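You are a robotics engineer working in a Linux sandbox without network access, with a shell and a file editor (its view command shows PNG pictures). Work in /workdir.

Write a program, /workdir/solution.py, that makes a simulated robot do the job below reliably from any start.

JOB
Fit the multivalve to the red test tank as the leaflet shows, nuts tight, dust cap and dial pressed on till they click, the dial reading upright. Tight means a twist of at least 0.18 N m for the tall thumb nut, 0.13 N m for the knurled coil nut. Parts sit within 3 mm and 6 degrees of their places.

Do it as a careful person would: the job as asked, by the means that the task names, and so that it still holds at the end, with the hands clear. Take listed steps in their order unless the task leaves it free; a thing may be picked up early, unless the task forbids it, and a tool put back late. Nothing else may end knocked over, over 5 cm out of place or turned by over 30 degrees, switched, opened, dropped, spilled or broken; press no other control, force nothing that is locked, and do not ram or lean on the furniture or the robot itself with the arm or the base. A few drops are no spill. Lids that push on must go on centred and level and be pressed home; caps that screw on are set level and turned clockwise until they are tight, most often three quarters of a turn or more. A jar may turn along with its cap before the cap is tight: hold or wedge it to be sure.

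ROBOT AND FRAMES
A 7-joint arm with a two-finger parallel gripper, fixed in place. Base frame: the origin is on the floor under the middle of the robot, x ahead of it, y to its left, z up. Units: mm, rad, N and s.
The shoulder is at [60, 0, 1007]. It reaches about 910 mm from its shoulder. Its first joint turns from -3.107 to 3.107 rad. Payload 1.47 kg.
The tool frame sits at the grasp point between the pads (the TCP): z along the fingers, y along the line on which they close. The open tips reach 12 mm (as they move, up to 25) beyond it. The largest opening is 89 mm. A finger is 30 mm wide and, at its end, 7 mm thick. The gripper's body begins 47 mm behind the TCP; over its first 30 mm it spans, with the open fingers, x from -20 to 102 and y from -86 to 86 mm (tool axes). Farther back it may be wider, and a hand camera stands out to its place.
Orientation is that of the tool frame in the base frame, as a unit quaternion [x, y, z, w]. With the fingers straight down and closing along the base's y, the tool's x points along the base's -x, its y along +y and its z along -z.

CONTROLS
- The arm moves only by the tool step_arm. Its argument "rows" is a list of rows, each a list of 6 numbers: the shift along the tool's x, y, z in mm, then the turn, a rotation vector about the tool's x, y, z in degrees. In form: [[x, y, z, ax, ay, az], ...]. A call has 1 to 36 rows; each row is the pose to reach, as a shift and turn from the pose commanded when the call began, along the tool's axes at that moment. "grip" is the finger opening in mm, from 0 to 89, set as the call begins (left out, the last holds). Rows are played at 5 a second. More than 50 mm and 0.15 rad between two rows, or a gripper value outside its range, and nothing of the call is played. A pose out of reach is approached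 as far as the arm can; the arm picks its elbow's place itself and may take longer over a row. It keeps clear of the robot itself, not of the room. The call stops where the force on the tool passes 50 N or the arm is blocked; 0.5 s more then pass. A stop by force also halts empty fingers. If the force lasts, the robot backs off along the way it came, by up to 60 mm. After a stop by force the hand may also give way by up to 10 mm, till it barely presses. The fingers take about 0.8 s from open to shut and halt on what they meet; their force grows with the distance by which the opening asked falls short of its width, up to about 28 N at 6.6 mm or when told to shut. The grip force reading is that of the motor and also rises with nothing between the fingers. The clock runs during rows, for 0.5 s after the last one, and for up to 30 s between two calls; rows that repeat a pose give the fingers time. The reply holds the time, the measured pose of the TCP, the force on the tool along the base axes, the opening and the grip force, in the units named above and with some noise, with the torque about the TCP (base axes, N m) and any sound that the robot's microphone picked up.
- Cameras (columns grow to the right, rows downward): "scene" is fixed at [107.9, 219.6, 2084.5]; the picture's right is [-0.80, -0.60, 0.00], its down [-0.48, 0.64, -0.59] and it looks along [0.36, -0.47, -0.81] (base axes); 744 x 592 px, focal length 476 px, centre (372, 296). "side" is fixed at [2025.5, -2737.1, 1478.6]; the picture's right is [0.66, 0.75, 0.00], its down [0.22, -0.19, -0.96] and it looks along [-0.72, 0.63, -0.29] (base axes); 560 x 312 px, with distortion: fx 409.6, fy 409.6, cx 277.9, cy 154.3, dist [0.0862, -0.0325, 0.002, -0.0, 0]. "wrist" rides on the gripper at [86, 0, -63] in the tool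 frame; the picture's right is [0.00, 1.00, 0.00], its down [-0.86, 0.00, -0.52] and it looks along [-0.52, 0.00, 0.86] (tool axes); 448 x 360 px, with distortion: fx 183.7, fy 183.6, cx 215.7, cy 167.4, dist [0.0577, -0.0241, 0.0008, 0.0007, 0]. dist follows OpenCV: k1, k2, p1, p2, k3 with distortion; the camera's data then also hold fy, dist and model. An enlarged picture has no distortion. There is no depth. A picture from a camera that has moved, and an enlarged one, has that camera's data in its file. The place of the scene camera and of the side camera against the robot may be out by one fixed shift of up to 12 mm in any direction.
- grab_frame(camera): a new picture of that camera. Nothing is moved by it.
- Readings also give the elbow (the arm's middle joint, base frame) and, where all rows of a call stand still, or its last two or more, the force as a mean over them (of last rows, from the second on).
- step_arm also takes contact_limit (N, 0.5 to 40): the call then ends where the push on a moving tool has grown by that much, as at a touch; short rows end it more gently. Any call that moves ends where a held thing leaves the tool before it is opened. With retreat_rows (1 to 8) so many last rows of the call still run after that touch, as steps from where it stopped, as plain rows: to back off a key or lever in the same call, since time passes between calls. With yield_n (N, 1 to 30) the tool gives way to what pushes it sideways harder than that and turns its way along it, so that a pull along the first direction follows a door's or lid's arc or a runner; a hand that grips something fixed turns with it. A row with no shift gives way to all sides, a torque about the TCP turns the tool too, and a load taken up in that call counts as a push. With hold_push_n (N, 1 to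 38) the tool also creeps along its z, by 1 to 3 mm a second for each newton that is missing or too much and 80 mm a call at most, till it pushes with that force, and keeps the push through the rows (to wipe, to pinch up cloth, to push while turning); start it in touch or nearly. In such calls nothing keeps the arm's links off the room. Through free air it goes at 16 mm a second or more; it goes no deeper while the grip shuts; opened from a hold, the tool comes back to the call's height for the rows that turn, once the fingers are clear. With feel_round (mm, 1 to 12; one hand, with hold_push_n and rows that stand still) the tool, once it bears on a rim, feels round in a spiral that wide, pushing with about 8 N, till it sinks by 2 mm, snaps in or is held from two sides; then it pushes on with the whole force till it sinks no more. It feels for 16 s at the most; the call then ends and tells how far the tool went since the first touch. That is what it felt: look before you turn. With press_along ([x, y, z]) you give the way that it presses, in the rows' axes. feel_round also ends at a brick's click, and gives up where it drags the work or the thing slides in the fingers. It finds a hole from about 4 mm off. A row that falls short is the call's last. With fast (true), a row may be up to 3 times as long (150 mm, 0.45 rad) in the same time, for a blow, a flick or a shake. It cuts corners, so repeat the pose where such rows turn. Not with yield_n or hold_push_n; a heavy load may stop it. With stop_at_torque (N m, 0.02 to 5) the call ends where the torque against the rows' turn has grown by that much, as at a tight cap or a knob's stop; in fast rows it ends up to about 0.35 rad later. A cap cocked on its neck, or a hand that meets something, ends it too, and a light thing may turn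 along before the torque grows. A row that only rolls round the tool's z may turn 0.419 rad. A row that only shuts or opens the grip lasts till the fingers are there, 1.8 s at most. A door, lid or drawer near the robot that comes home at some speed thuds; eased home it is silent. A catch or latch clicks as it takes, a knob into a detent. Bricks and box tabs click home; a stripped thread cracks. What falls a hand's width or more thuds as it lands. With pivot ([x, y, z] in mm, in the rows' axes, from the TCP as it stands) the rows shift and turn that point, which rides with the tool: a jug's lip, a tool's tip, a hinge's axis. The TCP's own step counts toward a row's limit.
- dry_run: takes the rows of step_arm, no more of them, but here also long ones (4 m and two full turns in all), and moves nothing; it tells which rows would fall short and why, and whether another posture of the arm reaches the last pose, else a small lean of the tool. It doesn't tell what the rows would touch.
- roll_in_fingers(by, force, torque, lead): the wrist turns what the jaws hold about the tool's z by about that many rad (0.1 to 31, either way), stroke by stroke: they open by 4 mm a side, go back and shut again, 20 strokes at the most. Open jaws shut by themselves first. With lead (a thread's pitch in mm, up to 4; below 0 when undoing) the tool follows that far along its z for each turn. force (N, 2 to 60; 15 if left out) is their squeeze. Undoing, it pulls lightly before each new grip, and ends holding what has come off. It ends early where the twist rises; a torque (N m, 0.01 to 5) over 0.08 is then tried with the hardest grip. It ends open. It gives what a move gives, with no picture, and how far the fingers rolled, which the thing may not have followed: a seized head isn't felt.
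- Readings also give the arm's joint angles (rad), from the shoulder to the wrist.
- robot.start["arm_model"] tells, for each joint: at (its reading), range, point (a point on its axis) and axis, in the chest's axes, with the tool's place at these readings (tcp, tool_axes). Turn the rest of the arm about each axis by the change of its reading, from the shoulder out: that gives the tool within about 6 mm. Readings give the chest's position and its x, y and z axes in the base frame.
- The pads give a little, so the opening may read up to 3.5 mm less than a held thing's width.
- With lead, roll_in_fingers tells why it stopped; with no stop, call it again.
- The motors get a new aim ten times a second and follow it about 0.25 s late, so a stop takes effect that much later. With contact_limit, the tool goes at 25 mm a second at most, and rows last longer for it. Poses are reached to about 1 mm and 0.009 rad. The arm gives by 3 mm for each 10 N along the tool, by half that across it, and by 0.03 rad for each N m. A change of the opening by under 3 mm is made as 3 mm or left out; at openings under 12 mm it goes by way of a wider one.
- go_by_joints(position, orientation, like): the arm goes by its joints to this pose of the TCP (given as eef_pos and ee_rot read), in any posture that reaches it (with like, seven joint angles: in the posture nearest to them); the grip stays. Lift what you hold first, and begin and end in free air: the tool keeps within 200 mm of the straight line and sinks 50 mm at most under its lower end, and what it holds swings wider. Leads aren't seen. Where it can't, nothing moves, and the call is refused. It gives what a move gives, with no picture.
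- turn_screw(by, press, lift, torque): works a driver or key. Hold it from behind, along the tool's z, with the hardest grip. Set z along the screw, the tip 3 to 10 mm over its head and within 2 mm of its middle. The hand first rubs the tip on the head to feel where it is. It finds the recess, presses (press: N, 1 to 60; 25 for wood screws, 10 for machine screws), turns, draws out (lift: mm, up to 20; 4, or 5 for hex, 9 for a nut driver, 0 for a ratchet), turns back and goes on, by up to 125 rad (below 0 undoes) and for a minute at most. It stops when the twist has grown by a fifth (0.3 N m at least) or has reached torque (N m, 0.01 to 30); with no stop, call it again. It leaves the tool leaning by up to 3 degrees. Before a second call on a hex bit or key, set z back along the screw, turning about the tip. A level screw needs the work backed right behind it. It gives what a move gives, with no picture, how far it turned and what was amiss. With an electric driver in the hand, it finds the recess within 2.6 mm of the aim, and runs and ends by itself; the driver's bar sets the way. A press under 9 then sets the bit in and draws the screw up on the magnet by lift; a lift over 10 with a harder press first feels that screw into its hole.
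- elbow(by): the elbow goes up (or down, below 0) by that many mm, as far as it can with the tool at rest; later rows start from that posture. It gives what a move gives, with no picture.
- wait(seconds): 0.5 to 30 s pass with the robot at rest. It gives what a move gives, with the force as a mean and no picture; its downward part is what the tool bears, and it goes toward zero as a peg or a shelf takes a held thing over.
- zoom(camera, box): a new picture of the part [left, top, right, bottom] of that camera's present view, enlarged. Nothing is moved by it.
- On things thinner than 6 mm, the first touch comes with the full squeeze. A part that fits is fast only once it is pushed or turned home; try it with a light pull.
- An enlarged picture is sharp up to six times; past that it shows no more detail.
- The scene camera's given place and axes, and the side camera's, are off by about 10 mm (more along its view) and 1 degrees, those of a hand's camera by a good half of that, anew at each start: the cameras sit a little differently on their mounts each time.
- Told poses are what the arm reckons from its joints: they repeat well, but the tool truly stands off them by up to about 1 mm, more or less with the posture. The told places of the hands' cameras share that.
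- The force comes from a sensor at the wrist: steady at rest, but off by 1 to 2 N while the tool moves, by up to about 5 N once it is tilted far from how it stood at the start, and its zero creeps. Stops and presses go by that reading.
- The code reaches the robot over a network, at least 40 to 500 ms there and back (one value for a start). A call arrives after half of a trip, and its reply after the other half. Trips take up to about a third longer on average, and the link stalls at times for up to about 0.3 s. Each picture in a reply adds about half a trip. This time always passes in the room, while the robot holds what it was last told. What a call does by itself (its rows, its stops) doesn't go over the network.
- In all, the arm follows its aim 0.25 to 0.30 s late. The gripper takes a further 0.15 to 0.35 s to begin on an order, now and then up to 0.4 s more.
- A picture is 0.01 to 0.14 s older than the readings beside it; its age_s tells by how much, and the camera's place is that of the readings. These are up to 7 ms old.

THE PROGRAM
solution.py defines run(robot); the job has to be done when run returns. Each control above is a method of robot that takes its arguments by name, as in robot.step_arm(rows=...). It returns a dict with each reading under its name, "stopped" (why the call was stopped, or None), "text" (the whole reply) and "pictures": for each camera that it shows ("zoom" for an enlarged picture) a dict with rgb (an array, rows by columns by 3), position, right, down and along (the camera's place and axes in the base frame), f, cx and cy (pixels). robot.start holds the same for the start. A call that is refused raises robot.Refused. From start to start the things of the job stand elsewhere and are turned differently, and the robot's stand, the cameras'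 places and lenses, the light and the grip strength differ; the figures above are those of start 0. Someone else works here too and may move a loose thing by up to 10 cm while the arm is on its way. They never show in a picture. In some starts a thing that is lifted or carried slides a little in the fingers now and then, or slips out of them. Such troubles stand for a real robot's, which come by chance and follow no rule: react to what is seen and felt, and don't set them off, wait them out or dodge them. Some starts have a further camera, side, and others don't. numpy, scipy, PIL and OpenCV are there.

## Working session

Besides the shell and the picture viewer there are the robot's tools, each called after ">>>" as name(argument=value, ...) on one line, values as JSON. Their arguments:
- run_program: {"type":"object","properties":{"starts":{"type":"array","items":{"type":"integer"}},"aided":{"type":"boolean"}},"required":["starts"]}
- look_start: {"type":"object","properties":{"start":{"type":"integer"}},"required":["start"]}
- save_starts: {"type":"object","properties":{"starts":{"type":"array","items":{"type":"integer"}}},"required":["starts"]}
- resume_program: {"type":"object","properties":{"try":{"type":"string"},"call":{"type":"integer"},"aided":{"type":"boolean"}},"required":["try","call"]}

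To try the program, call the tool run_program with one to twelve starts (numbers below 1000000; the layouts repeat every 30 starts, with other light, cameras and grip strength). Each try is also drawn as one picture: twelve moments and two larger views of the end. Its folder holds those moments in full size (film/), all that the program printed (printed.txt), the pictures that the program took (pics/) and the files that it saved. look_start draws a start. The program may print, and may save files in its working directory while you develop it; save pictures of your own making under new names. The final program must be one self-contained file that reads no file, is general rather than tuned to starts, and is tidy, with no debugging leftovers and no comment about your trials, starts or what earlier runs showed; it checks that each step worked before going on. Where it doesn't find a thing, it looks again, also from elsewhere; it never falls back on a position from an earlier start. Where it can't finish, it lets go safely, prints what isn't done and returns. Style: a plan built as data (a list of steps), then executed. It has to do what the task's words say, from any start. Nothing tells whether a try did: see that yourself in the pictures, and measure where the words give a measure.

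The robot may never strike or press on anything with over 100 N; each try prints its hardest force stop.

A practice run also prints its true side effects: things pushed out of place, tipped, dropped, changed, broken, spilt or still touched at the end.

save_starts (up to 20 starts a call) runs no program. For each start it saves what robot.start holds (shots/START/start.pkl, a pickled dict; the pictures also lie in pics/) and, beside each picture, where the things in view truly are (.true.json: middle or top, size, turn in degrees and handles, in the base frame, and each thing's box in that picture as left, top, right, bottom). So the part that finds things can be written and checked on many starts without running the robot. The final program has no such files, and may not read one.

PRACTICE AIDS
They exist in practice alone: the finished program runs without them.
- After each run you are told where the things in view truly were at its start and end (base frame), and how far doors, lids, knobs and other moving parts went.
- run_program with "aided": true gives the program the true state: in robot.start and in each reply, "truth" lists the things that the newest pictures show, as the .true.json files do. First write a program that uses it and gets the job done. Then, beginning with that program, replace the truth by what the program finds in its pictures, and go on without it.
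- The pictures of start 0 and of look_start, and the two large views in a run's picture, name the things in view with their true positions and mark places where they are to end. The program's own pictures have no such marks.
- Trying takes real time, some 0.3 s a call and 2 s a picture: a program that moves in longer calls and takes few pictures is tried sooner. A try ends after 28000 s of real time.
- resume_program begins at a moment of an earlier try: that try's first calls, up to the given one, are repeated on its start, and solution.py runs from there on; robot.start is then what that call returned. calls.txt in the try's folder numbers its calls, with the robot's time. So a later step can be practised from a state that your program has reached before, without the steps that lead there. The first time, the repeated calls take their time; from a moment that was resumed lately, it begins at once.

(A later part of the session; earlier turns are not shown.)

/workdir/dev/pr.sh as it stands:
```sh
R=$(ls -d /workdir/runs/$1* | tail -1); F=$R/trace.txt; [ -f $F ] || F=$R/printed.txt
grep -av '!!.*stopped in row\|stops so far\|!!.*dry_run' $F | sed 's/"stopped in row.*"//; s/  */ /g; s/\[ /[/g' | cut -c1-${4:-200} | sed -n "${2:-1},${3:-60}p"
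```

```bash
cd /workdir && ls && wc -l src/*.py && cat src/99_plan.py
```

```text
dev
pics
runs
shots
solution.py
src
start0
   257 src/10_geometry.py
   126 src/20_shapes.py
   247 src/30_picture.py
   230 src/40_arm.py
   142 src/50_eye.py
   148 src/60_bench.py
   217 src/70_finding.py
   180 src/75_scout.py
   187 src/80_planner.py
   185 src/85_hand.py
   341 src/99_plan.py
  2260 total
# ---------------------------------------------------------------- the plan

@dataclass(frozen=True)
class Step:
    """One step of the leaflet.

    seat is the part's place in the valve's frame. entry is the height over the seat at which the part
    first meets what it goes on, rest the height at which it stays until it is pressed or screwed home.
    A part that comes down to within play of its rest has gone on.
    """
    name: str
    kind: Kind
    seat: tuple
    entry: float
    rest: float
    play: float = 0.0
    click: bool = False
    twist: float = 0.0


PLAN = (
    Step("seal ring round the collar", SEAL, (0, 0, -VALVE_SEAT), entry=4.0, rest=3.0, play=10.0),
    Step("multivalve on the studs", BODY, (0, 0, 0), entry=54.0, rest=0.0, play=4.0),
    Step("first thumb nut tight", NUT, (STUDS[0], 0, 0), entry=7.0, rest=5.3, twist=0.18),
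    Step("second thumb nut tight", NUT, (STUDS[1], 0, 0), entry=7.0, rest=5.3, twist=0.18),
    Step("dust cap clicked on", CAP, (*FILLER, 11.0), entry=9.5, rest=1.2, play=3.0, click=True),
    Step("dial clicked on upright", GAUGE, (*DIAL_BOSS, 14.8), entry=5.6, rest=1.2, play=2.2, click=True),
    Step("coil on its post", MAGNET, (*COIL_POST, 6.5), entry=33.5, rest=0.4, play=6.0),
    Step("coil nut tight", KNOB, (*COIL_POST, 33.5), entry=6.5, rest=5.5, twist=0.13),
)


def station_of(step, seat):
    if step.twist:
        return Station(seat, step.entry + 3, final=True, threaded=True)
    return Station(raised(seat, step.rest), step.entry + 10 - step.rest, final=True)


class Fitter:
    """Carries out the steps of the plan and checks each of them."""

    def __init__(self, robot):
        self.arm = arm = Arm(robot)
        self.eye = eye = Eye(robot, arm)
        self.bench = bench = Bench(arm, find_tank(arm, eye))
        self.scout = Scout(arm, eye, bench, [step.kind for step in PLAN])
        self.planner = Planner(arm, bench)
        self.hand = Hand(arm, eye, bench, self.planner)
        self.base = bench.things[0]
        self.mounted = {}
        self.stray = None
        self.scout.overview()

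    def valve_on(self, pose):
        """The valve's frame for a pose of the base, which is the tank until the valve is on."""
        return pose if self.base.shape is VALVE else raised(pose, VALVE_SEAT)

    def seat_of(self, step):
        return self.valve_on(self.base.pose) @ shift(step.seat)

    def sight_seat(self, step, picture, part, pose):
        """The step's seat as the picture shows it, with the step's part at the given pose."""
        base = self.base
        others = self.bench.solids(base, part) + [(part.shape, pose)]
        fit = refine([picture], base.shape, base.pose, (1.5, 1.5, 0.7, 0.005, 0.005, 0.01), others, (2, 1.2, 0.8, 0.6))
        return self.valve_on(fit.pose if fit.quality > 0.3 else base.pose) @ shift(step.seat)

    def seat_picture(self, step, height):
        point = place(self.seat_of(step)) + Z * (height + step.kind.height) / 2
        return self.eye.close(point + 0.2 * (place(self.base.pose) - point), 100 if step.kind is BODY else 55)

    def take(self, part, goal, direct=True):
        """Takes the part in the best way there is; returns the station that the grasp is meant for."""
        for move in islice(self.planner.moves(part, goal, direct), 10):
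            if self.hand.take(part, move):
                return move.station
        raise Setback(f"there is no way to take the {part.kind.name}")

    def shut_in(self):
        """A step and its part, if the valve and its fittings would leave too little room to take that."""
        bench = self.bench
        for index, step in list(enumerate(PLAN))[2:]:
            fittings = [Thing(earlier.kind.shape, self.seat_of(earlier)) for earlier in PLAN[1:index]]
            for part in bench.parts([step.kind]):
                if length(part.middle - place(bench.tank)) < 180:
                    now = self.planner.costs_to_take(part).min()
                    bench.things += fittings
                    later = self.planner.costs_to_take(part).min()
                    del bench.things[-len(fittings):]
                    if later >= now + 3:
                        return step, part
        return None, None

    def lay_out(self):
        """Finds all parts, and moves those away from the tank that would be shut in."""
        for _ in range(6):
            self.arm.grip(0)
            self.scout.search(lambda: not self.scout.missing())
            step, part = self.shut_in()
            if part is None:
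                return
            if part := self.scout.inspect(part):
                self.hand.set_down(self.take(part, station_of(step, self.seat_of(step)), direct=False))

    def fetch(self, step):
        """Gets the step's part into a grasp that can mount it, setting it down on the way if need be."""
        goal = station_of(step, self.seat_of(step))
        part, self.stray = self.stray or self.scout.find(step.kind), None
        for _ in range(5):
            station = self.take(part, goal)
            if station is goal:
                return
            part = self.hand.set_down(station)
            if step.kind.keyed:
                part = self.scout.find(step.kind)
        raise Setback(f"the {step.kind.name} could not be brought into a good grasp")

    def line_up(self, step, spin, height):
        """Corrects the held part's place over its seat by eye; returns the seat."""
        arm, hand = self.arm, self.hand
        for _ in range(3):
            picture = self.seat_picture(step, height)
            if not hand.look(picture) or (step.twist and between(axis(hand.held), -Z) > 5 * DEG):
                raise Setback(f"the {step.kind.name} has turned in the fingers")
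            seat = self.sight_seat(step, picture, hand.part, hand.part_pose)
            tool = hand.tool_for(raised(seat @ spin, height))
            miss = gap(arm.pose, tool)
            arm.go([tool])
            if length(miss[:3]) < 3 and length(miss[3:]) < 3 * DEG:
                break
        return seat

    def thread_holds(self, zero):
        """Gives the held nut a first turn, then tries it with a light pull."""
        arm, nut = self.arm, self.hand.part_pose
        arm.step(swung(arm.aim, np.outer(np.linspace(0.1, 0.5, 5), -axis(nut)), place(nut)), loaded=True)
        arm.step([raised(arm.pose, 4)] * 3, loaded=True)
        pull = zero[2] - arm.force[2]
        arm.step([raised(arm.aim, -3.5)] * 2, loaded=True)
        return pull > 2.5

    def goes_on(self, step, seat):
        """Lowers the held part onto the seat, feeling round if need be; tells whether it has gone on."""
        arm, hand, zero = self.arm, self.hand, self.arm.force

        def above_rest():
            return (place(hand.part_pose) - place(seat))[2] - step.rest

        arm.lower(raised(arm.aim, step.rest - step.entry - 10), 3.0, 13)
        if self.thread_holds(zero) if step.twist else above_rest() < step.play:
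            return True
        sunk = hand.feel_in()
        if self.thread_holds(zero) if step.twist else above_rest() < step.play + 2 * sunk:
            return True
        arm.follow([hand.tool_for(raised(hand.part_pose, step.entry + 10 - step.rest - above_rest()))], 5, contact_limit=6)
        return above_rest() + step.rest < step.entry + 4

    def mount(self, step):
        """Puts the held part on its seat and lets it go."""
        arm, hand, part = self.arm, self.hand, self.hand.part
        station, hover = station_of(step, self.seat_of(step)), step.entry + 10
        arm.sounds.clear()
        for _ in range(3):
            spin = hand.carry(station, hover - (place(station.pose) - place(self.seat_of(step)))[2])
            seat = self.line_up(step, spin, hover)
            tool = hand.tool_for(raised(seat @ spin, step.entry + 3))
            arm.go([tool], stride=5)
            arm.trim(tool)
            with suppress(Dropped):
                if not self.goes_on(step, seat):
                    continue
            part.kind, self.mounted[step] = None, part
            self.scout.wanted.remove(step.kind)
            hand.let_go(raised(self.seat_of(step), step.rest))
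            return
        raise Setback(f"the {step.kind.name} does not go on")

    def check(self, step, highest):
        """Makes sure by eye that the step's part sits on its seat, or over it by up to a height."""
        kind, part, best = step.kind, self.mounted[step], None
        for side in (None, 0.0, 2.1, -2.1):
            seat = self.seat_of(step)
            if side is not None and not self.scout.visit(place(seat) + 10 * Z, 60, 170, 30 * DEG, side, without=[part]):
                continue
            picture = self.seat_picture(step, highest)
            seat = self.sight_seat(step, picture, part, raised(seat, highest))
            fit = locate(picture, kind.shape, raised(seat, highest / 2), grid(0.75, 3, 3, 1.5 + highest / 2),
                         (2, 2, 1.5, 0.04, 0.04, 0.05 * (kind in (BODY, MAGNET))), self.bench.solids(part))
            pose = dial_turned(picture, fit.pose, 180) if kind is GAUGE else fit.pose
            if kind is MAGNET:
                plug = plug_fit([picture], [pose], self.bench.solids(part))
                pose, fit.quality = plug.pose, fit.quality * (plug.evidence > 5)
            # The distance shows only through the part's size, which is known to a third of a mm.
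            doubts = np.linspace(-0.33, 0.33, 23)
            offsets = gap(seat, shift(np.outer(doubts, place(pose) - picture.eye) / kind.radius) @ pose)
            misses = length(offsets[:, :3] - np.outer(np.clip(offsets[:, 2], 0, highest), Z))
            k = (misses + 2 * np.abs(doubts)).argmin()
            fit.pose = nudged(self.seat_of(step), offsets[k])
            if fit.quality > 0.45 and misses[k] < 2.0 and length(offsets[k, 3:]) < 4 * DEG:
                part.pose = fit.pose
                return
            best = fit if best is None or fit.quality > best.quality else best
        del self.mounted[step]
        self.scout.wanted.append(kind)
        part.kind, part.pose = kind, best.pose
        if best.quality > 0.45:
            self.stray = part
        else:
            self.bench.things.remove(part)
            self.scout.forget(place(seat))
        raise Setback(f"the {kind.name} does not sit right")

    def press(self, step):
        """Presses the part with the shut fingertips until it clicks."""
        arm, bench, part = self.arm, self.bench, self.mounted[step]
        top = shift(apply(part.pose, (0, 0, step.kind.height)))
        tools = arm.leaning(top @ pointing_down(circle(24)) @ shift(0, 0, 10 - tip_reach(0) - 20), (0, 0, 34), EASY_STRETCH)
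        costs = self.planner.rate(raised(tools, -10)[None], 0.0, Station(top, 10), bench.solids(part))[0]
        costs += 0.3 * length(gap(arm.aim, tools)[:, 3:])
        arm.grip(0)
        tool = next((tools[k] for k in np.argsort(costs)[:6] if np.isfinite(costs[k]) and bench.travel(tools[k])), None)
        if tool is None:
            raise Setback(f"there is no way to press the {step.kind.name}")
        arm.trim(tool)
        zero = arm.force
        arm.lower(raised(arm.aim, -14), 3.0, 8)
        for _ in range(14):
            load = arm.force[2] - zero[2]
            if arm.heard("snap", "click") or load > 40:
                break
            arm.push(min(load + 11, 46), zero)
        arm.step([raised(arm.pose, 0.3)] * 2, loaded=True)
        arm.go(self.hand.way_out(raised(arm.aim, 5), part))
        if not arm.heard("snap", "click"):
            raise Setback(f"the {step.kind.name} did not click")

    def screw(self, step):
        """Runs the nut down its thread, then twists it until the wrist measures more than is asked."""
        arm, kind, part = self.arm, step.kind, self.mounted[step]
        grasps, station = grasps_of(kind), station_of(step, self.seat_of(step))
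        tools = station.pose @ grasps.tools
        costs = grasps.costs + self.planner.rate(tools, grasps.widths, station, self.bench.solids(part), grasps.final)
        costs += 0.5 * length(gap(arm.aim, tools.reshape(-1, 4, 4))[:, 3:]).reshape(costs.shape)
        part.pose = raised(station.pose, (place(part.pose) - place(station.pose))[2])
        for k in np.argsort(costs, axis=None)[:8]:
            grasp = inverse(station.pose) @ self.planner.within_reach(tools.reshape(-1, 4, 4)[k][None], station)[0]
            if np.isfinite(costs.flat[k]) and self.hand.reach_round(part, kind, grasp, 2 * kind.radius):
                break
        else:
            raise Setback(f"there is no way to turn the {kind.name}")
        arm.trim(part.pose @ grasp)
        twist = 0.0
        for _ in range(4):
            if arm.call("roll_in_fingers", by=20.0, force=15, torque=round(1.4 * step.twist, 3), lead=1.0):
                part.pose = station.pose
                twist = self.twist_home(1.2 * step.twist)
                if twist > 1.2 * step.twist:
                    break
        arm.go(self.hand.way_out(arm.aim, part), stride=12)
        if twist <= 1.2 * step.twist:
            raise Setback(f"the {kind.name} is not tight")

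    def twist_home(self, wanted):
        """Turns the nut between the fingers in small steps up to a twist; returns the twist reached."""
        arm = self.arm
        opening, zero, twist = arm.opening, arm.torque, 0.0
        arm.step([arm.aim] * 2, grip=0.0, loaded=True)
        for _ in range(6):
            if twist <= wanted:
                arm.step([arm.aim @ turn(Z * 0.03)] * 3, loaded=True)
                twist = (zero - arm.torque) @ axis(arm.pose)
        arm.step([arm.aim] * 2, grip=opening, loaded=True)
        return twist

    def carry_out(self, step):
        if step not in self.mounted:
            if step is PLAN[0]:
                self.lay_out()
            self.fetch(step)
            self.mount(step)
        if step.click or step.twist:
            self.check(step, step.rest)
        if step.click:
            self.press(step)
        if step.twist:
            self.screw(step)
        self.check(step, 0.0)
        if step.kind is BODY:
            self.base = self.mounted[step]

    def recover(self):
        """Sets down what is still held, and brings the hand up."""
        arm, hand, part = self.arm, self.hand, self.hand.part
        if part:
            for _ in range(2):
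                if part.kind is BODY and hand.holds():
                    with suppress(Setback):
                        hand.set_down(Station(part.pose, 70.0))
                        return
            if hand.holds():
                hand.put_aside()
            hand.part = None
            self.scout.forget(place(arm.pose))
        arm.follow(arm.leaning(raised(arm.aim, np.arange(8.0, 49, 8)), (0, 0, 20), FULL_STRETCH - 2))

    def attempt(self, step):
        """Carries out a step, trying anew after each setback; tells whether it is done."""
        for tries in range(12):
            self.planner.variety = np.clip(tries - 2, 0, 4)
            try:
                if tries:
                    self.recover()
                self.carry_out(step)
                print(f"Done: {step.name}.")
                return True
            except (Setback, self.arm.robot.Refused) as setback:
                print(f"Setback: {setback}.")
                if isinstance(setback, Missing):
                    break
        return False

    def stand_clear(self):
        """Lets go of what is held and takes the hand away from the work."""
        for _ in range(3):
            with suppress(Setback, self.arm.robot.Refused):
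                self.recover()
                self.scout.visit(place(self.bench.tank), 100, 300)
                return


def run(robot):
    try:
        fitter = Fitter(robot)
    except Setback as setback:
        print(f"Nothing is done: {setback}.")
        return
    for index, step in enumerate(PLAN):
        if not fitter.attempt(step):
            print("Not done:", ", ".join(step.name for step in PLAN[index:]))
            break
    fitter.stand_clear()
```

```bash
cd /workdir && sh dev/pr.sh 035_start18 1 600 170 | sed -n '/===== coil nut/,$p' | head -80
```

```text
[401 t962] ===== coil nut tight real 1350
[404 t970] visit [5, 144] 170 True
[408 t970] see [5, 144] [('coil nut', 1, 1.95), ('coil nut', 0, 0.63)]
[408 t970] take coil nut [5, 143] lean 15 w23 -> ([-171, 35], 1)
[413 t978] reach_round q0.78 n150 [-1. -0.4 -0. -0. -0. -0. ] TRUE-EST [0.5 -1.1 0.2] tilt 0/0
[415 t982] lower False left [0.05 -0.14 -0.48] dF [0.1 0. 0.2]
[417 t986] took 22.4
Setback: the part slipped out of the fingers.
[424 t996] visit [-78, 116] 250 True
[426 t996] see [-31, 126] [('coil nut', 1, 1.89), ('coil nut', 0, 0.96)]
[428 t1001] visit [-29, 127] 170 True
[432 t1001] see [-29, 127] [('coil nut', 1, 1.9), ('coil nut', 0, 0.99)]
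[432 t1001] take coil nut [-30, 126] lean 0 w23 -> goal
[437 t1011] reach_round q0.80 n150 [-0.6 -0.8 0.1 -0.1 -0.1 0. ] TRUE-EST [0.7 -0.6 0.2] tilt 0/0
[439 t1015] lower False left [0.16 -0.18 -0.07] dF [0.2 -0.2 -0.1]
[441 t1018] took 22.8
[444 t1024] in hand [-0.04 -0.76 -0.04] [0.02 -0.23 0. ] q0.83 TRUE-EST [-0.1 0.8 -0.9] tilt 2/2
[444 t1024] base q0.72 n238 [0.78 -0.23 0. -0.01 0.06 0.09]
[446 t1027] trim [0.07 -0.04 0.21 -0.11 0.18 0.06]
[447 t1028] lower True left [-0.19 -0.84 8.83] dF [0.4 -0.4 0.4]
[450 t1033] holds True [2.42 -2.65 -4.91]
[452 t1037] let go [21, 18]
[453 t1037] base q0.69 n234 [0.34 -0.18 -0.15 -0.01 0.05 0.23]
[453 t1037] check q0.86 n150 [0.8 -2.3 3.5 0.9 0.4 -0. ] TRUE-EST [0.4 -0.8 0.8] tilt 0/1
[455 t1040] visit [21, 18] 170 True
[456 t1040] base q0.73 n235 [0.61 0.37 0.02 -0. 0.04 0.07]
[456 t1040] check q0.81 n150 [0.5 -1.9 3.8 0.7 0.5 0. ] TRUE-EST [-0.2 -1.4 0.4] tilt 0/1
[458 t1044] visit [21, 18] 170 True
[459 t1044] base q0.65 n180 [0.44 0.77 0.07 0.01 0. -0.25]
[459 t1044] check q0.85 n150 [0.7 -1.7 3.9 1.4 0.2 0. ] TRUE-EST [-0.6 -1.6 0.2] tilt 0/1
[461 t1050] visit [21, 18] 170 True
[462 t1050] base q0.68 n208 [0.81 0.68 -0.06 0.02 0.01 -0.17]
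[462 t1050] check q0.84 n150 [0.6 -1.5 3.9 0.1 0.2 -0. ] TRUE-EST [-0.9 -1.7 0.4] tilt 0/2
[467 t1055] reach_round q0.71 n150 [-0.8 -1.4 -0. 0.2 0. 0. ] TRUE-EST [1.1 -2.8 2.7] tilt 0/2
[469 t1060] lower False left [-0.31 -0.11 -0.23] dF [0. 0. 0.]
[469 t1060] trim [-0.14 0.29 0.23 0.21 -0.15 -0.09]
 !! 470 roll_in_fingers ['fingers rolled: 17.977', 'strokes: 7']
[470 t1125] call roll_in_fingers {'by': 20.0} [720.8 -74.7 881. ] [0.09 0.15 -1.95]
 !! 471 roll_in_fingers ['fingers rolled: 15.708', 'strokes: 6']
[471 t1186] call roll_in_fingers {'by': 20.0} [720.8 -73.6 880.2] [-0.51 0.02 -1.06]
 !! 472 roll_in_fingers ['fingers rolled: 0.698', 'strokes: 2', 'stopped: the twist at the wrist rose to the torque asked for']
[472 t1209] call roll_in_fingers {'by': 20.0} the twist at the wrist rose to the torque asked for [721.3 -73.4 880.7] [-0.65 0.15 -1.09]
[477 t1216] twist 0.19134149791237476
[479 t1218] base q0.74 n219 [0.48 -0.08 0.04 -0. 0.05 0.22]
[479 t1218] check q0.79 n150 [0.5 -2. 1.1 0.5 0.1 -0. ] TRUE-EST [0.3 -1.1 -0.2] tilt 0/1
[481 t1222] visit [21, 18] 170 True
[482 t1222] base q0.67 n224 [-0.04 -0.4 -0.07 -0.01 -0.06 -0.6 ]
[482 t1222] check q0.86 n150 [1.2 -0.5 1.6 0.7 0.7 -0. ] TRUE-EST [-0.6 -1.4 -0.6] tilt 0/1
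Done: coil nut tight.
[485 t1228] visit [0, 0] 300 True
[485 t1228] end real 1753
```

```bash
cd /workdir && cat src/85_hand.py src/80_planner.py src/60_bench.py
```

```text
# ---------------------------------------------------------------- taking and setting down

class Hand:
    """Takes parts up and sets them down, and knows how the held part sits in the fingers."""

    def __init__(self, arm, eye, bench, planner):
        self.arm, self.eye, self.bench, self.planner = arm, eye, bench, planner
        self.part = self.held = None
        self.width = 0.0
        self.failed = []

    @property
    def part_pose(self):
        return self.arm.pose @ self.held

    def holds(self):
        """Tells whether the part is still between the fingers."""
        with suppress(Dropped):
            self.arm.grip(0)
        return self.arm.opening > 3

    def opening_for(self, tool, width, solids, spares):
        """The widest of the openings, given as spares over the width, that there is room for."""
        for opening in np.minimum(width + np.array(spares), 89):
            if self.bench.clearance(tool[None], opening, solids, width=width)[0][0] > 3.5:
                break
        return opening

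    def way_out(self, tool, part):
        """Poses that take the open fingers from the tool's pose up until they are clear of the part."""
        up = unit(Z - tool[:3, 1] * tool[2, 1])
        tips = apply(tool, [(x, y, 25) for x in (-15, 15) for y in (-12, 12)])
        rise = apply(part.pose, hull_of(part.shape))[:, 2].max() + 7 - tips[:, 2].min()
        poses = shift(np.outer(np.linspace(0.2, 1, 5), up * max(rise, 10) / up[2])) @ tool
        return self.arm.leaning(poses, (0, 0, 20), FULL_STRETCH - 2)

    def close_up(self, kind, pose):
        return self.eye.close(middle_of(kind.shape, pose), radius_of(kind.shape) + 12)

    def reach_round(self, part, kind, grasp, width):
        """Brings the open fingers round a part; tells whether there was a way to it."""
        arm, bench = self.arm, self.bench
        tool, solids = part.pose @ grasp, bench.solids(part)
        if any(length(miss[:3]) < 6 and length(miss[3:]) < 0.25 for miss in (gap(old, tool) for old in self.failed)):
            return False
        opening = self.opening_for(tool, width, solids, (12,) if kind is SEAL else (16, 12, 9, 6))
        way = self.way_out(tool, part)
        room, _ = bench.clearance(np.array([tool, *way]), opening, solids)
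        if room.min() < min(room[0] - 1, 1):
            return False
        arm.grip(opening)
        if not bench.travel(way[-1]) or not arm.reaches([tool]):
            return False
        fit = locate(self.close_up(kind, part.pose), part.shape, part.pose, grid(0.75, 3.75, 3.75, 0),
                     resting_slack(kind, part.pose), solids)
        if fit.count > 40:
            if fit.quality < 0.45:
                raise Setback(f"the {kind.name} is no longer where it was seen")
            part.pose = fit.pose
        tool = part.pose @ grasp
        arm.go(self.way_out(tool, part)[-1:])
        touched = arm.lower(raised(tool, -2.7), 2.0, 9) if kind is SEAL else arm.lower(tool, 4.0, 4.5)
        if touched and length(place(arm.pose) - place(tool)) > 3:
            self.failed.append(tool)
            raise Setback(f"something is in the way to the {kind.name}")
        return True

    def take(self, part, move):
        """Grips a part and lifts it off; tells whether there was a way to it."""
        arm, kind = self.arm, part.kind
        if not self.reach_round(part, kind, move.grasp, move.width):
            return False
        opening = arm.opening
        arm.grip(0)
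        if abs(arm.opening + 0.4 - move.width) > 3:
            self.failed.append(arm.pose)
            arm.grip(opening)
            raise Setback(f"the {kind.name} did not come between the fingers")
        miss = gap(arm.pose, part.pose @ move.grasp)[:3]
        self.part, self.width, self.held = part, move.width, shift(miss * (1, 0, 1)) @ inverse(move.grasp)
        self.bench.things.remove(part)
        arm.go([raised(arm.aim, 68 if kind is BODY else 6)], stride=12)
        return True

    def look(self, picture):
        """Measures anew how the held part sits in the fingers; tells whether it was made out.

        Where the part's size leaves its distance open, a part that has shifted is taken to
        have slid downwards. The tilt of a small part does not show from its end.
        """
        kind, tool, solids = self.part.kind, picture.tool, self.bench.solids()
        pose, grip, closing = tool @ self.held, (0, 0, np.mean(kind.band)), tool[:3, 1]
        sight, down = (unit(way - closing * (way @ closing)) for way in (apply(pose, grip) - picture.eye, -Z))
        axes = turn(turn_between(axis(tool), sight)) @ tool
        tilts = kind is BODY or abs(sight @ axis(pose)) < 0.92

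        def fit(start, depth=3.0):
            slack = np.array([1.5, 0.8, depth, 0.01, 0.03, 0.01]) * (1, 1, 1, tilts, tilts, tilts)
            return refine([picture], kind.shape, start, slack, solids, (1.5, 1, 0.7, 0.6), put_at(axes, apply(start, grip)))

        turned = swung(pose, np.outer(np.arange(-30, 31, 5) * DEG if tilts else [0], closing), apply(pose, grip))
        shifts = np.transpose(choices(np.arange(0, 16, 1.5), (-3, -1.5, 0, 1.5, 3), (-1.5, 0, 1.5)))
        tries = search([picture], kind.shape, turned, shifts @ [down, axes[:3, 0], closing], 1.5, solids, 3)
        stayed, moved = fit(pose), max((fit(start) for _, start in tries), key=lambda other: other.evidence)
        best = moved if moved.evidence > 1.2 * stayed.evidence + 3 else stayed
        way, share = apply(best.pose, grip) - apply(pose, grip), down @ axes[:3, 0]
        slide = (way @ axes[:3, 0]) / share if abs(share) > 0.3 else 0.0
        doubt = 0.0 if kind is BODY else 0.5 * length(apply(pose, grip) - picture.eye) / kind.radius
        depth = np.clip((slide > 2.5) * slide * (down @ sight) - way @ sight, -doubt, doubt)
        best = fit(shift(sight * depth) @ best.pose, 0.0)
        if best.quality > 0.42:
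            self.held = inverse(tool) @ (dial_turned(picture, best.pose, 6) if kind is GAUGE else best.pose)
        return best.quality > 0.42

    def tool_for(self, pose):
        """The tool's pose that has the held part at a pose, leant about the part where the reach needs it."""
        return self.arm.leaning((pose @ inverse(self.held))[None], place(self.held), FULL_STRETCH - 2)[0]

    def carry(self, station, height):
        """Brings the held part to a height over the station; returns the spin with which it arrives.

        A part that has slid may let the fingertips touch down first, so those poses only cost more.
        """
        arm, bench, kind = self.arm, self.bench, self.part.kind
        spins = SPINS[:1] if kind.keyed and station.final or kind is BODY else SPINS
        tools = station.pose @ spins @ inverse(self.held)
        costs = (self.planner.rate(raised(tools, [[0], [5]]), self.width, station, bench.solids()) + [[0], [15]]).min(0)
        costs += 0.3 * length(gap(arm.aim, tools)[:, 3:])
        if station.threaded:
            costs += np.abs(wrap(arm.bearing(place(tools)) - yaw_of(tools)) + 1.0)
        for k in np.argsort(costs)[:6]:
            end = self.tool_for(raised(station.pose @ spins[k], height))
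            if np.isfinite(costs[k]) and bench.travel(end, apply(self.held, hull_of(kind.shape))):
                return spins[k]
        raise Setback(f"there is no way to carry the {kind.name}")

    def feel_in(self):
        """Feels round with the held part; tells whether it has sunk into something or is held by it."""
        arm = self.arm
        down = (-arm.pose[2, :3]).round(3).tolist()
        found = arm.call("step_arm", rows=[[0] * 6] * 3, hold_push_n=6, feel_round=3, press_along=down)
        arm.call("step_arm", rows=[[0] * 6] * 5, hold_push_n=1, press_along=down)
        return any(word in found for word in ("sank", "snap", "two sides"))

    def set_down(self, station):
        """Puts the held part at the station and returns it."""
        arm, kind = self.arm, self.part.kind
        height = 68 if kind is BODY else 12
        pose = station.pose @ self.carry(station, height)
        if not self.look(self.close_up(kind, self.part_pose)):
            raise Setback(f"the {kind.name} has turned in the fingers")
        arm.go([self.tool_for(raised(pose, height - 3))])
        arm.lower(self.tool_for(raised(pose, -9)), 2.5, 13)
        if kind is BODY and place(self.part_pose)[2] > place(pose)[2] + 8:
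            self.feel_in()
        if place(self.part_pose)[2] > place(pose)[2] + 8:
            arm.go([self.tool_for(raised(pose, height))], stride=12)
            raise Setback(f"the {kind.name} does not come down")
        return self.let_go(put_at(pose, np.r_[place(self.part_pose)[:2], place(pose)[2]]))

    def put_aside(self):
        """Lays the held part down, however it hangs in the fingers: on a free spot, if there is a way to one."""
        arm, bench = self.arm, self.bench
        grip = apply(self.held, (0, 0, np.mean(self.part.kind.band)))
        size = length(apply(self.held, hull_of(self.part.shape)) - grip).max() + 5
        load = grip + size * np.array([X, -X, Y, -Y, -Z]) @ arm.pose[:3, :3]
        turned = turn(Z, np.array([0, 1, -1, 2, -2, 3, -3, 4]) * 45 * DEG) @ put_at(arm.aim, np.zeros(3)) @ shift(-grip)
        for tool in (tool for spot in self.planner.free_spots(place(arm.pose)) for tool in shift(spot) @ turned):
            room, _ = bench.clearance(raised(tool, 10)[None], min(arm.opening + 16, 89), bench.solids())
            if room[0] > 0 and np.isfinite(arm.posture(tool).strain) and bench.travel(raised(tool, size + 8), load):
                break
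        _, height = bench.clearance(arm.aim[None], arm.opening, [])
        arm.lower(raised(arm.aim, 1.5 - height[0]), 2.5, 30)
        arm.grip(arm.opening + 16)

    def let_go(self, pose):
        """Leaves the held part at a pose, draws the hand off it and returns it."""
        arm, part = self.arm, self.part
        arm.grip(self.opening_for(arm.pose, self.width, self.bench.solids(), (8,) if part.shape is RING else (12, 9, 6)))
        part.pose, self.part = pose, None
        self.bench.things.append(part)
        arm.go(self.way_out(arm.aim, part), stride=12)
        return part


# ---------------------------------------------------------------- choosing grasps

SPINS = turn(Z, circle(24))
RING_WALL = (21.3, 12.0)
REGRASP_COST = 5.0


@dataclass
class Grasps:
    """Ways to take a part, by sort (rows) and by spin about its axis (columns).

    tools holds the tool's poses in the part's frame; final marks those that can mount it.
    """
    tools: np.ndarray
    widths: np.ndarray
    costs: np.ndarray
    final: np.ndarray


def grasp_family(frames, widths, costs, final, tilt, along, depth):
    """Grasps that close along the frames' y, with the frames' origin at along and depth on the pads."""
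    widths = np.broadcast_to(widths, (len(tilt), len(SPINS)))
    tips = np.array([tip_reach(width) for width in widths[0]])
    tools = frames @ turn(Y, tilt)[:, None] @ shift(-along[:, None], 0, depth[:, None] - tips)
    return tools, widths, np.broadcast_to(costs, widths.shape), np.broadcast_to(final[:, None], widths.shape)


@lru_cache(maxsize=None)
def grasps_of(kind):
    level = SPINS @ turn(X, np.pi)
    if kind is SEAL:
        zero = np.zeros(1)
        frames = raised(level, 1.7) @ shift(0, RING_WALL[0], 0)
        return Grasps(*grasp_family(frames, RING_WALL[1], 0.0, zero == 0, zero, zero, zero))

    tilt, along, depth = choices(wrap(circle(48)), (-13, -10, -5, 0, 5, 10, 13), (4.5, 6, 8, 10, 13, 17, 22.5))
    band = np.linspace(-0.5, 0.5, 21) * np.ptp(kind.band)
    across, back = along[:, None] + np.outer(np.sin(tilt), band), depth[:, None] + np.outer(np.cos(tilt), band)
    covered = ((np.abs(across) < 13.5) & (back > 2.3) & (back < 36)).mean(1) * np.ptp(kind.band)
    share = np.minimum(covered / min(np.ptp(kind.band), 11.0), 1)
    tilt, along, depth, share = (values[share > 0.45] for values in (tilt, along, depth, share))
    costs = (3 * (1 - share) + 30 * np.maximum(0.7 - share, 0) + (along / 16) ** 2)[:, None]
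    frames, widths = raised(level, np.mean(kind.band)), 2 * kind.radius
    if kind is MAGNET:
        sides = apply(inverse(frames), hull_of(COIL))[..., 1]
        frames, widths = frames @ shift(0, (sides.max(1) + sides.min(1)) / 2, 0), np.ptp(sides, axis=1)
        costs = costs + np.select([np.abs(SPINS[:, 0, 0]) > 0.99, np.abs(SPINS[:, 0, 0]) < 0.3], [0, 1], 7)
    final = (np.abs(tilt) + np.abs(along) < 0.01) if kind in (NUT, KNOB) else np.abs(tilt) < 60 * DEG
    families = [grasp_family(frames, widths, costs, final, tilt, along, depth)]
    if kind is not BODY:
        along, depth = choices((-8.0, -4.0, 0.0, 4.0, 8.0), (3.5, 7.0))
        frames = raised(SPINS, kind.height / 2) @ turn(X, np.pi / 2)
        families.append(grasp_family(frames, kind.height, 1 + (along[:, None] / 10) ** 2, depth < 0, 0 * along, along, depth))
    return Grasps(*(np.concatenate(values) for values in zip(*families)))


@dataclass
class Station:
    """A pose for a part, with the height of the straight stroke into it and out of it.

    At a threaded seat the fingers will sweep all round, and the hand may lean a little to reach it.
    """
    pose: np.ndarray
    stroke: float = 28.0
    final: bool = False
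    threaded: bool = False


@dataclass
class Move:
    """A grasp (the tool's pose in the part's frame) and the station to which it takes the part."""
    grasp: np.ndarray
    width: float
    station: Station


class Planner:
    """Finds grasps that suit both the place where a part lies and the place where it is to go."""

    def __init__(self, arm, bench):
        self.arm, self.bench = arm, bench
        self.variety = 0.0
        self.random = np.random.default_rng(0)

    def varied(self, costs):
        """The costs, shaken by as much as the setbacks so far call for another choice."""
        return costs + self.variety * self.random.random(costs.shape)

    def within_reach(self, tools, station):
        """The tool poses, leant about the station's axis at the stroke's end where a thread needs that."""
        if not station.threaded:
            return tools
        high = raised(tools.reshape(-1, 4, 4), station.stroke)
        pivots = apply(inverse(tools.reshape(-1, 4, 4)), place(station.pose)[None])[:, 0]
        return raised(self.arm.leaning(high, pivots, FULL_STRETCH - 2), -station.stroke).reshape(tools.shape)

    def rate(self, tools, widths, station, solids, wanted=True):
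        """Costs of tool poses (sorts by spins) at a station; infinite where a pose is not possible."""
        lean = between(axis(tools), -Z)
        usable = wanted & (lean < 58 * DEG)
        tools, lean = self.within_reach(tools[usable], station), lean[usable]
        widths = np.broadcast_to(widths, usable.shape)[usable].round()
        strain = (0.5 * (self.arm.posture(tools).strain + self.arm.posture(raised(tools, station.stroke)).strain)
                  + (lean / (40 * DEG)) ** 2 + (tools[:, 2, 1] / 0.25) ** 2)
        if station.threaded:
            extra = between(axis(tools), -Z) / DEG
            strain += np.where(extra < 5.1, (extra / 2) ** 2, np.inf)
        crowding = np.zeros(len(tools))
        for width in np.unique(widths):
            chosen = np.flatnonzero(np.isfinite(strain) & (widths == width))
            opening = min(width + (12 if station.threaded else 6), 89)
            for batch in np.array_split(chosen, len(chosen) // 500 + 1) if len(chosen) else ():
                room, height = self.bench.clearance(tools[batch], opening, solids, width=width)
                crowding[batch] = np.where((room > -0.5) & (height > 1.4), 14 * np.exp(-np.maximum(room, -1) / 1.8)
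                                           + 3 * np.exp(-np.abs(height) / 1.2), np.inf)
        costs = np.stack([np.full(usable.shape, np.inf), np.zeros(usable.shape)])
        costs[:, usable] = strain, crowding
        return costs[0] + (costs[1].max(-1, keepdims=True) if station.threaded else costs[1])

    def costs_at(self, part, station, wanted=True):
        grasps = grasps_of(part.kind)
        wanted = wanted & (grasps.final | (not station.final))
        return self.rate(station.pose @ grasps.tools, grasps.widths, station, self.bench.solids(part), wanted)

    def costs_to_take(self, part):
        """The costs of the grasps where the part lies; the valve may also be in the hand's way itself."""
        grasps = grasps_of(part.kind)
        costs = self.costs_at(part, Station(part.pose, 70.0 if part.kind is BODY else 28.0)) + grasps.costs
        if part.kind is BODY:
            chosen = np.argwhere(np.isfinite(costs))
            for batch in np.array_split(chosen, len(chosen) // 500 + 1) if len(chosen) else ():
                room, _ = self.bench.clearance(part.pose @ grasps.tools[tuple(batch.T)], 89, [(part.shape, part.pose)])
                costs[tuple(batch.T)] += np.where(room > 2.5, 0, np.inf)
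        return costs

    def free_spots(self, point, *without):
        """A few free places on the bench within easy reach, those near the point first."""
        bench = self.bench
        x, y = choices(*(np.arange(low + 55, high - 55, 12.0) for low, high in zip(*WORK_AREA)))
        spots = apply(bench.tank, np.c_[x, y, 0 * x - TANK_HEIGHT])[y < 130]
        room = bench.distance(spots + 10 * Z, bench.solids(*without), 90)
        ways = point + (spots - point)[:, None] * np.linspace(0, 1, 8)[:, None] * (1, 1, 0)
        cost = (length(spots - point) / 150 * bench.hazard(ways + 30 * Z).mean(1) + length(spots - place(bench.tank)) / 300
                + ((90 - room) / 28) ** 2 + (np.maximum(110 - bench.margin(spots), 0) / 30) ** 2
                + ((length((spots - self.arm.shoulder)[:, :2]) - 500) / 130) ** 2 + np.where(room > 38, 0, np.inf))
        cost = self.varied(cost)
        for _ in range(3):
            if np.isfinite(cost.min()):
                yield spots[cost.argmin()]
                cost[length(spots - spots[cost.argmin()]) < 60] = np.inf

    def moves(self, part, goal, direct=True):
        """Moves that take the part to the goal or to a better place for taking it anew, the best first."""
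        kind, grasps = part.kind, grasps_of(part.kind)
        here, there = self.varied(self.costs_to_take(part)), self.costs_at(part, goal)
        options = [(here + (there if kind.keyed else there.min(1, keepdims=True)) + (0 if direct else np.inf), goal)]
        sorts = np.isfinite(here).any(1, keepdims=True)

        def add(station, onward):
            costs = self.costs_at(part, station, sorts).min(1, keepdims=True)
            options.append((here + costs + REGRASP_COST + onward, station))

        def best():
            return min(costs.min() for costs, _ in options)

        from_upright = (there + grasps.costs).min() + 1
        least = here.min() + from_upright + REGRASP_COST
        for spot in self.free_spots(part.middle, part) if kind is not BODY else ():
            if best() < least + REGRASP_COST + 8 * (len(options) > 1) - 4:
                break
            upright = Station(shift(spot))
            add(upright, from_upright)
            if kind is SEAL or best() < least + REGRASP_COST + 7:
                continue
            slanted = np.abs(np.abs(axis(grasps.tools)[..., 2]) - 0.7) < 0.15
            standing = self.costs_at(part, upright, slanted).min(1, keepdims=True) + grasps.costs
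            lying = [Station(shift(spot) @ pose) for pose in resting_poses(kind)[-1][::2]]
            onward = [(self.costs_at(part, station, np.isfinite(standing)) + standing).min() for station in lying]
            for k in np.argsort(onward)[:3]:
                add(lying[k], onward[k] + REGRASP_COST + from_upright)
        while np.isfinite(best()):
            costs, station = min(options, key=lambda option: option[0].min())
            index = np.unravel_index(costs.argmin(), costs.shape)
            yield Move(grasps.tools[index], grasps.widths[index], station)
            costs[dot(grasps.tools[..., :3, :3], grasps.tools[index][:3, :3]).sum(-1) > 1 + 2 * np.cos(17 * DEG)] = np.inf


# ---------------------------------------------------------------- the bench and the ways over it

WORK_AREA = ((-274, -224), (326, 330))


@dataclass(eq=False)
class Thing:
    """Something that the hand has to keep clear of. Loose parts also have a kind."""
    shape: tuple
    pose: np.ndarray
    kind: object = None

    @property
    def middle(self):
        return middle_of(self.shape, self.pose)


class Bench:
    """What is known to stand on the bench."""

    def __init__(self, arm, tank):
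        self.arm, self.tank = arm, tank
        self.level = place(tank)[2] - TANK_HEIGHT
        self.things = [Thing(TANK, tank), Thing(NEXT_PLACE, tank)]

    def add(self, shape, pose, kind=None):
        self.things.append(Thing(shape, pose, kind))
        return self.things[-1]

    def parts(self, kinds=SMALL_KINDS):
        return [thing for thing in self.things if thing.kind in kinds]

    def solids(self, *without):
        return [(thing.shape, thing.pose) for thing in self.things if thing not in without]

    def margin(self, points):
        """How far inside the work area the points are."""
        flat = apply(inverse(self.tank), points)[..., :2]
        return np.minimum(flat - WORK_AREA[0], WORK_AREA[1] - flat).min(-1)

    def hazard(self, points):
        """How badly a part would fare in a fall.

        It is worse from high up and near the bench's edge, and worst over the tank, which throws it outwards.
        """
        def near_edge(places):
            return np.exp(-np.maximum(self.margin(places), 0) / 60)

        outward = (points - place(self.tank)) * (1, 1, 0)
        thrown = (length(outward) < TANK_RADIUS + 15) * (3 + 12 * near_edge(place(self.tank) + 210 * unit(outward)))
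        return 0.3 + np.maximum(points[..., 2] - self.level, 0) / 60 * (1 + 3 * near_edge(points)) + thrown

    def distance(self, points, solids, cap):
        """How far each point is from the solids; distances beyond the cap are not worked out."""
        result = np.full(len(points), float(cap))
        columns = np.ascontiguousarray(points.T, np.float32)
        least, most = columns.min(1), columns.max(1)
        for shape, pose in solids:
            hull = apply(pose, hull_of(shape))
            low, high = hull.min(0) - cap, hull.max(0) + cap
            if (most > low).all() and (least < high).all():
                near = np.flatnonzero(((columns > low[:, None]) & (columns < high[:, None])).all(0))
                result[near] = np.minimum(result[near], distance_to(shape, pose, points[near]))
        return result

    def clearance(self, tools, opening, solids, load=None, width=None):
        """For each tool pose, the least room between the solids and the hand with its load.

        The bench's top counts apart, as the second value: fingertips may come close to it.
        """
        body = hand_points(round(opening), round(width or opening))
        if load is not None:
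            body = np.vstack([body, np.c_[load, np.zeros(len(load))]])
        small, large = body[body[:, 3] < 20], body[body[:, 3] >= 20]
        posture = self.arm.posture(tools)
        limb = posture.wrist[:, None] - posture.forearm[:, None] * np.array([[0.0], [70.0], [140.0]])
        groups = ((apply(tools, small[:, :3]), small[:, 3], 20),
                  (np.concatenate([apply(tools, large[:, :3]), limb], 1), np.r_[large[:, 3], 55, 55, 55], 75))
        room, height = [], []
        for points, needs, cap in groups:
            distances = self.distance(points.reshape(-1, 3), solids, cap).reshape(points.shape[:2])
            room.append((distances - needs).min(1))
            height.append((points[..., 2] - needs).min(1) - self.level)
        return np.min(room, 0), np.min(height, 0)

    def courses(self, first, last, loaded):
        """Ways between two points, the least hazardous first.

        Each has six corners: it goes up, across to a point between, to another height, on across and down.
        """
        lifts = np.array([0, 18, 32, 50, 70, 95, 120, 150, 190, 240])
        levels = np.unique(np.r_[first[2] + lifts, last[2] + lifts])
        levels = levels[levels >= max(first[2], last[2])]
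        options = [(levels, levels, 0 * levels + 1, 0 * levels)]
        if loaded:
            options.append(choices(first[2] + lifts, last[2] + lifts, (0.35, 0.55, 0.75), (0, -60, 60, -120, 120)))
        before, after, share, aside = np.concatenate(options, 1)
        vias = first + np.outer(share, last - first) + np.outer(aside, unit(np.cross(last - first, Z)))
        corners = np.stack(np.broadcast_arrays(first, first, vias, vias, last, last), 1)
        corners[:, 1:5, 2] = np.c_[before, before, after, after]
        legs = np.diff(corners, axis=1)
        points = corners[:, :-1, None] + legs[:, :, None] * np.linspace(0.05, 0.95, 10)[:, None]
        return corners[np.argsort((self.hazard(points).mean(2) * length(legs)).sum(1) + 10 * (share < 1))]

    def route(self, start, end, opening, solids, load=None):
        """Poses on a free way from start to end, or None."""
        arm = self.arm
        pivot = np.array([0, 0, tip_reach(opening)]) if load is None else load.mean(0)
        ends = np.array([start, end])
        room, height = self.clearance(ends, opening, solids, load)
        posture = arm.posture(ends)
        stretch = np.clip(posture.stretch, EASY_STRETCH, FULL_STRETCH)
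        crook = 0.1 if posture.crook.min() > 0.2 else -1.0

        @lru_cache(maxsize=None)
        def leg(index, a, b):
            if index != 1 and np.allclose(a, b):
                return []
            side = {0: 0, 4: 1}.get(index)
            poses = arm.line(put_at(ends[int(index > 1)], a), put_at(ends[int(index > 0)], b), 20 if side is None else 12)
            poses = arm.leaning(poses, pivot, stretch.max() if side is None else stretch[side])
            near, low = self.clearance(poses, opening, solids, load)
            if side is None:
                free = near.min() > 11 and low.min() > 14
            else:
                free = near.min() > min(room[side] - 1, 5) and low.min() > min(height[side] - 1, 5)
            return list(poses) if free and arm.posture(poses).crook.min() > crook else None

        for corners in self.courses(place(start), place(end), load is not None):
            legs = [(index, tuple(corners[index]), tuple(corners[index + 1])) for index in range(5)]
            if all(leg(*legs[index]) is not None for index in (0, 4, 3, 1, 2)):
                return [pose for ends_of_leg in legs for pose in leg(*ends_of_leg)][:-1] + [end]
        return None

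    def travel(self, end, load=None):
        """Takes the hand to a pose; tells whether there was a way."""
        arm = self.arm
        if load is None and arm.awry and (way := self.route(arm.aim, arm.home(), arm.opening, self.solids())):
            arm.follow(way)
            if place(arm.pose)[2] > place(way[-1])[2] - 60:
                arm.straighten()
        way = self.route(arm.aim, end, arm.opening, self.solids(), load)
        if not way or not arm.reaches(way):
            return False
        arm.go(way)
        return True
```

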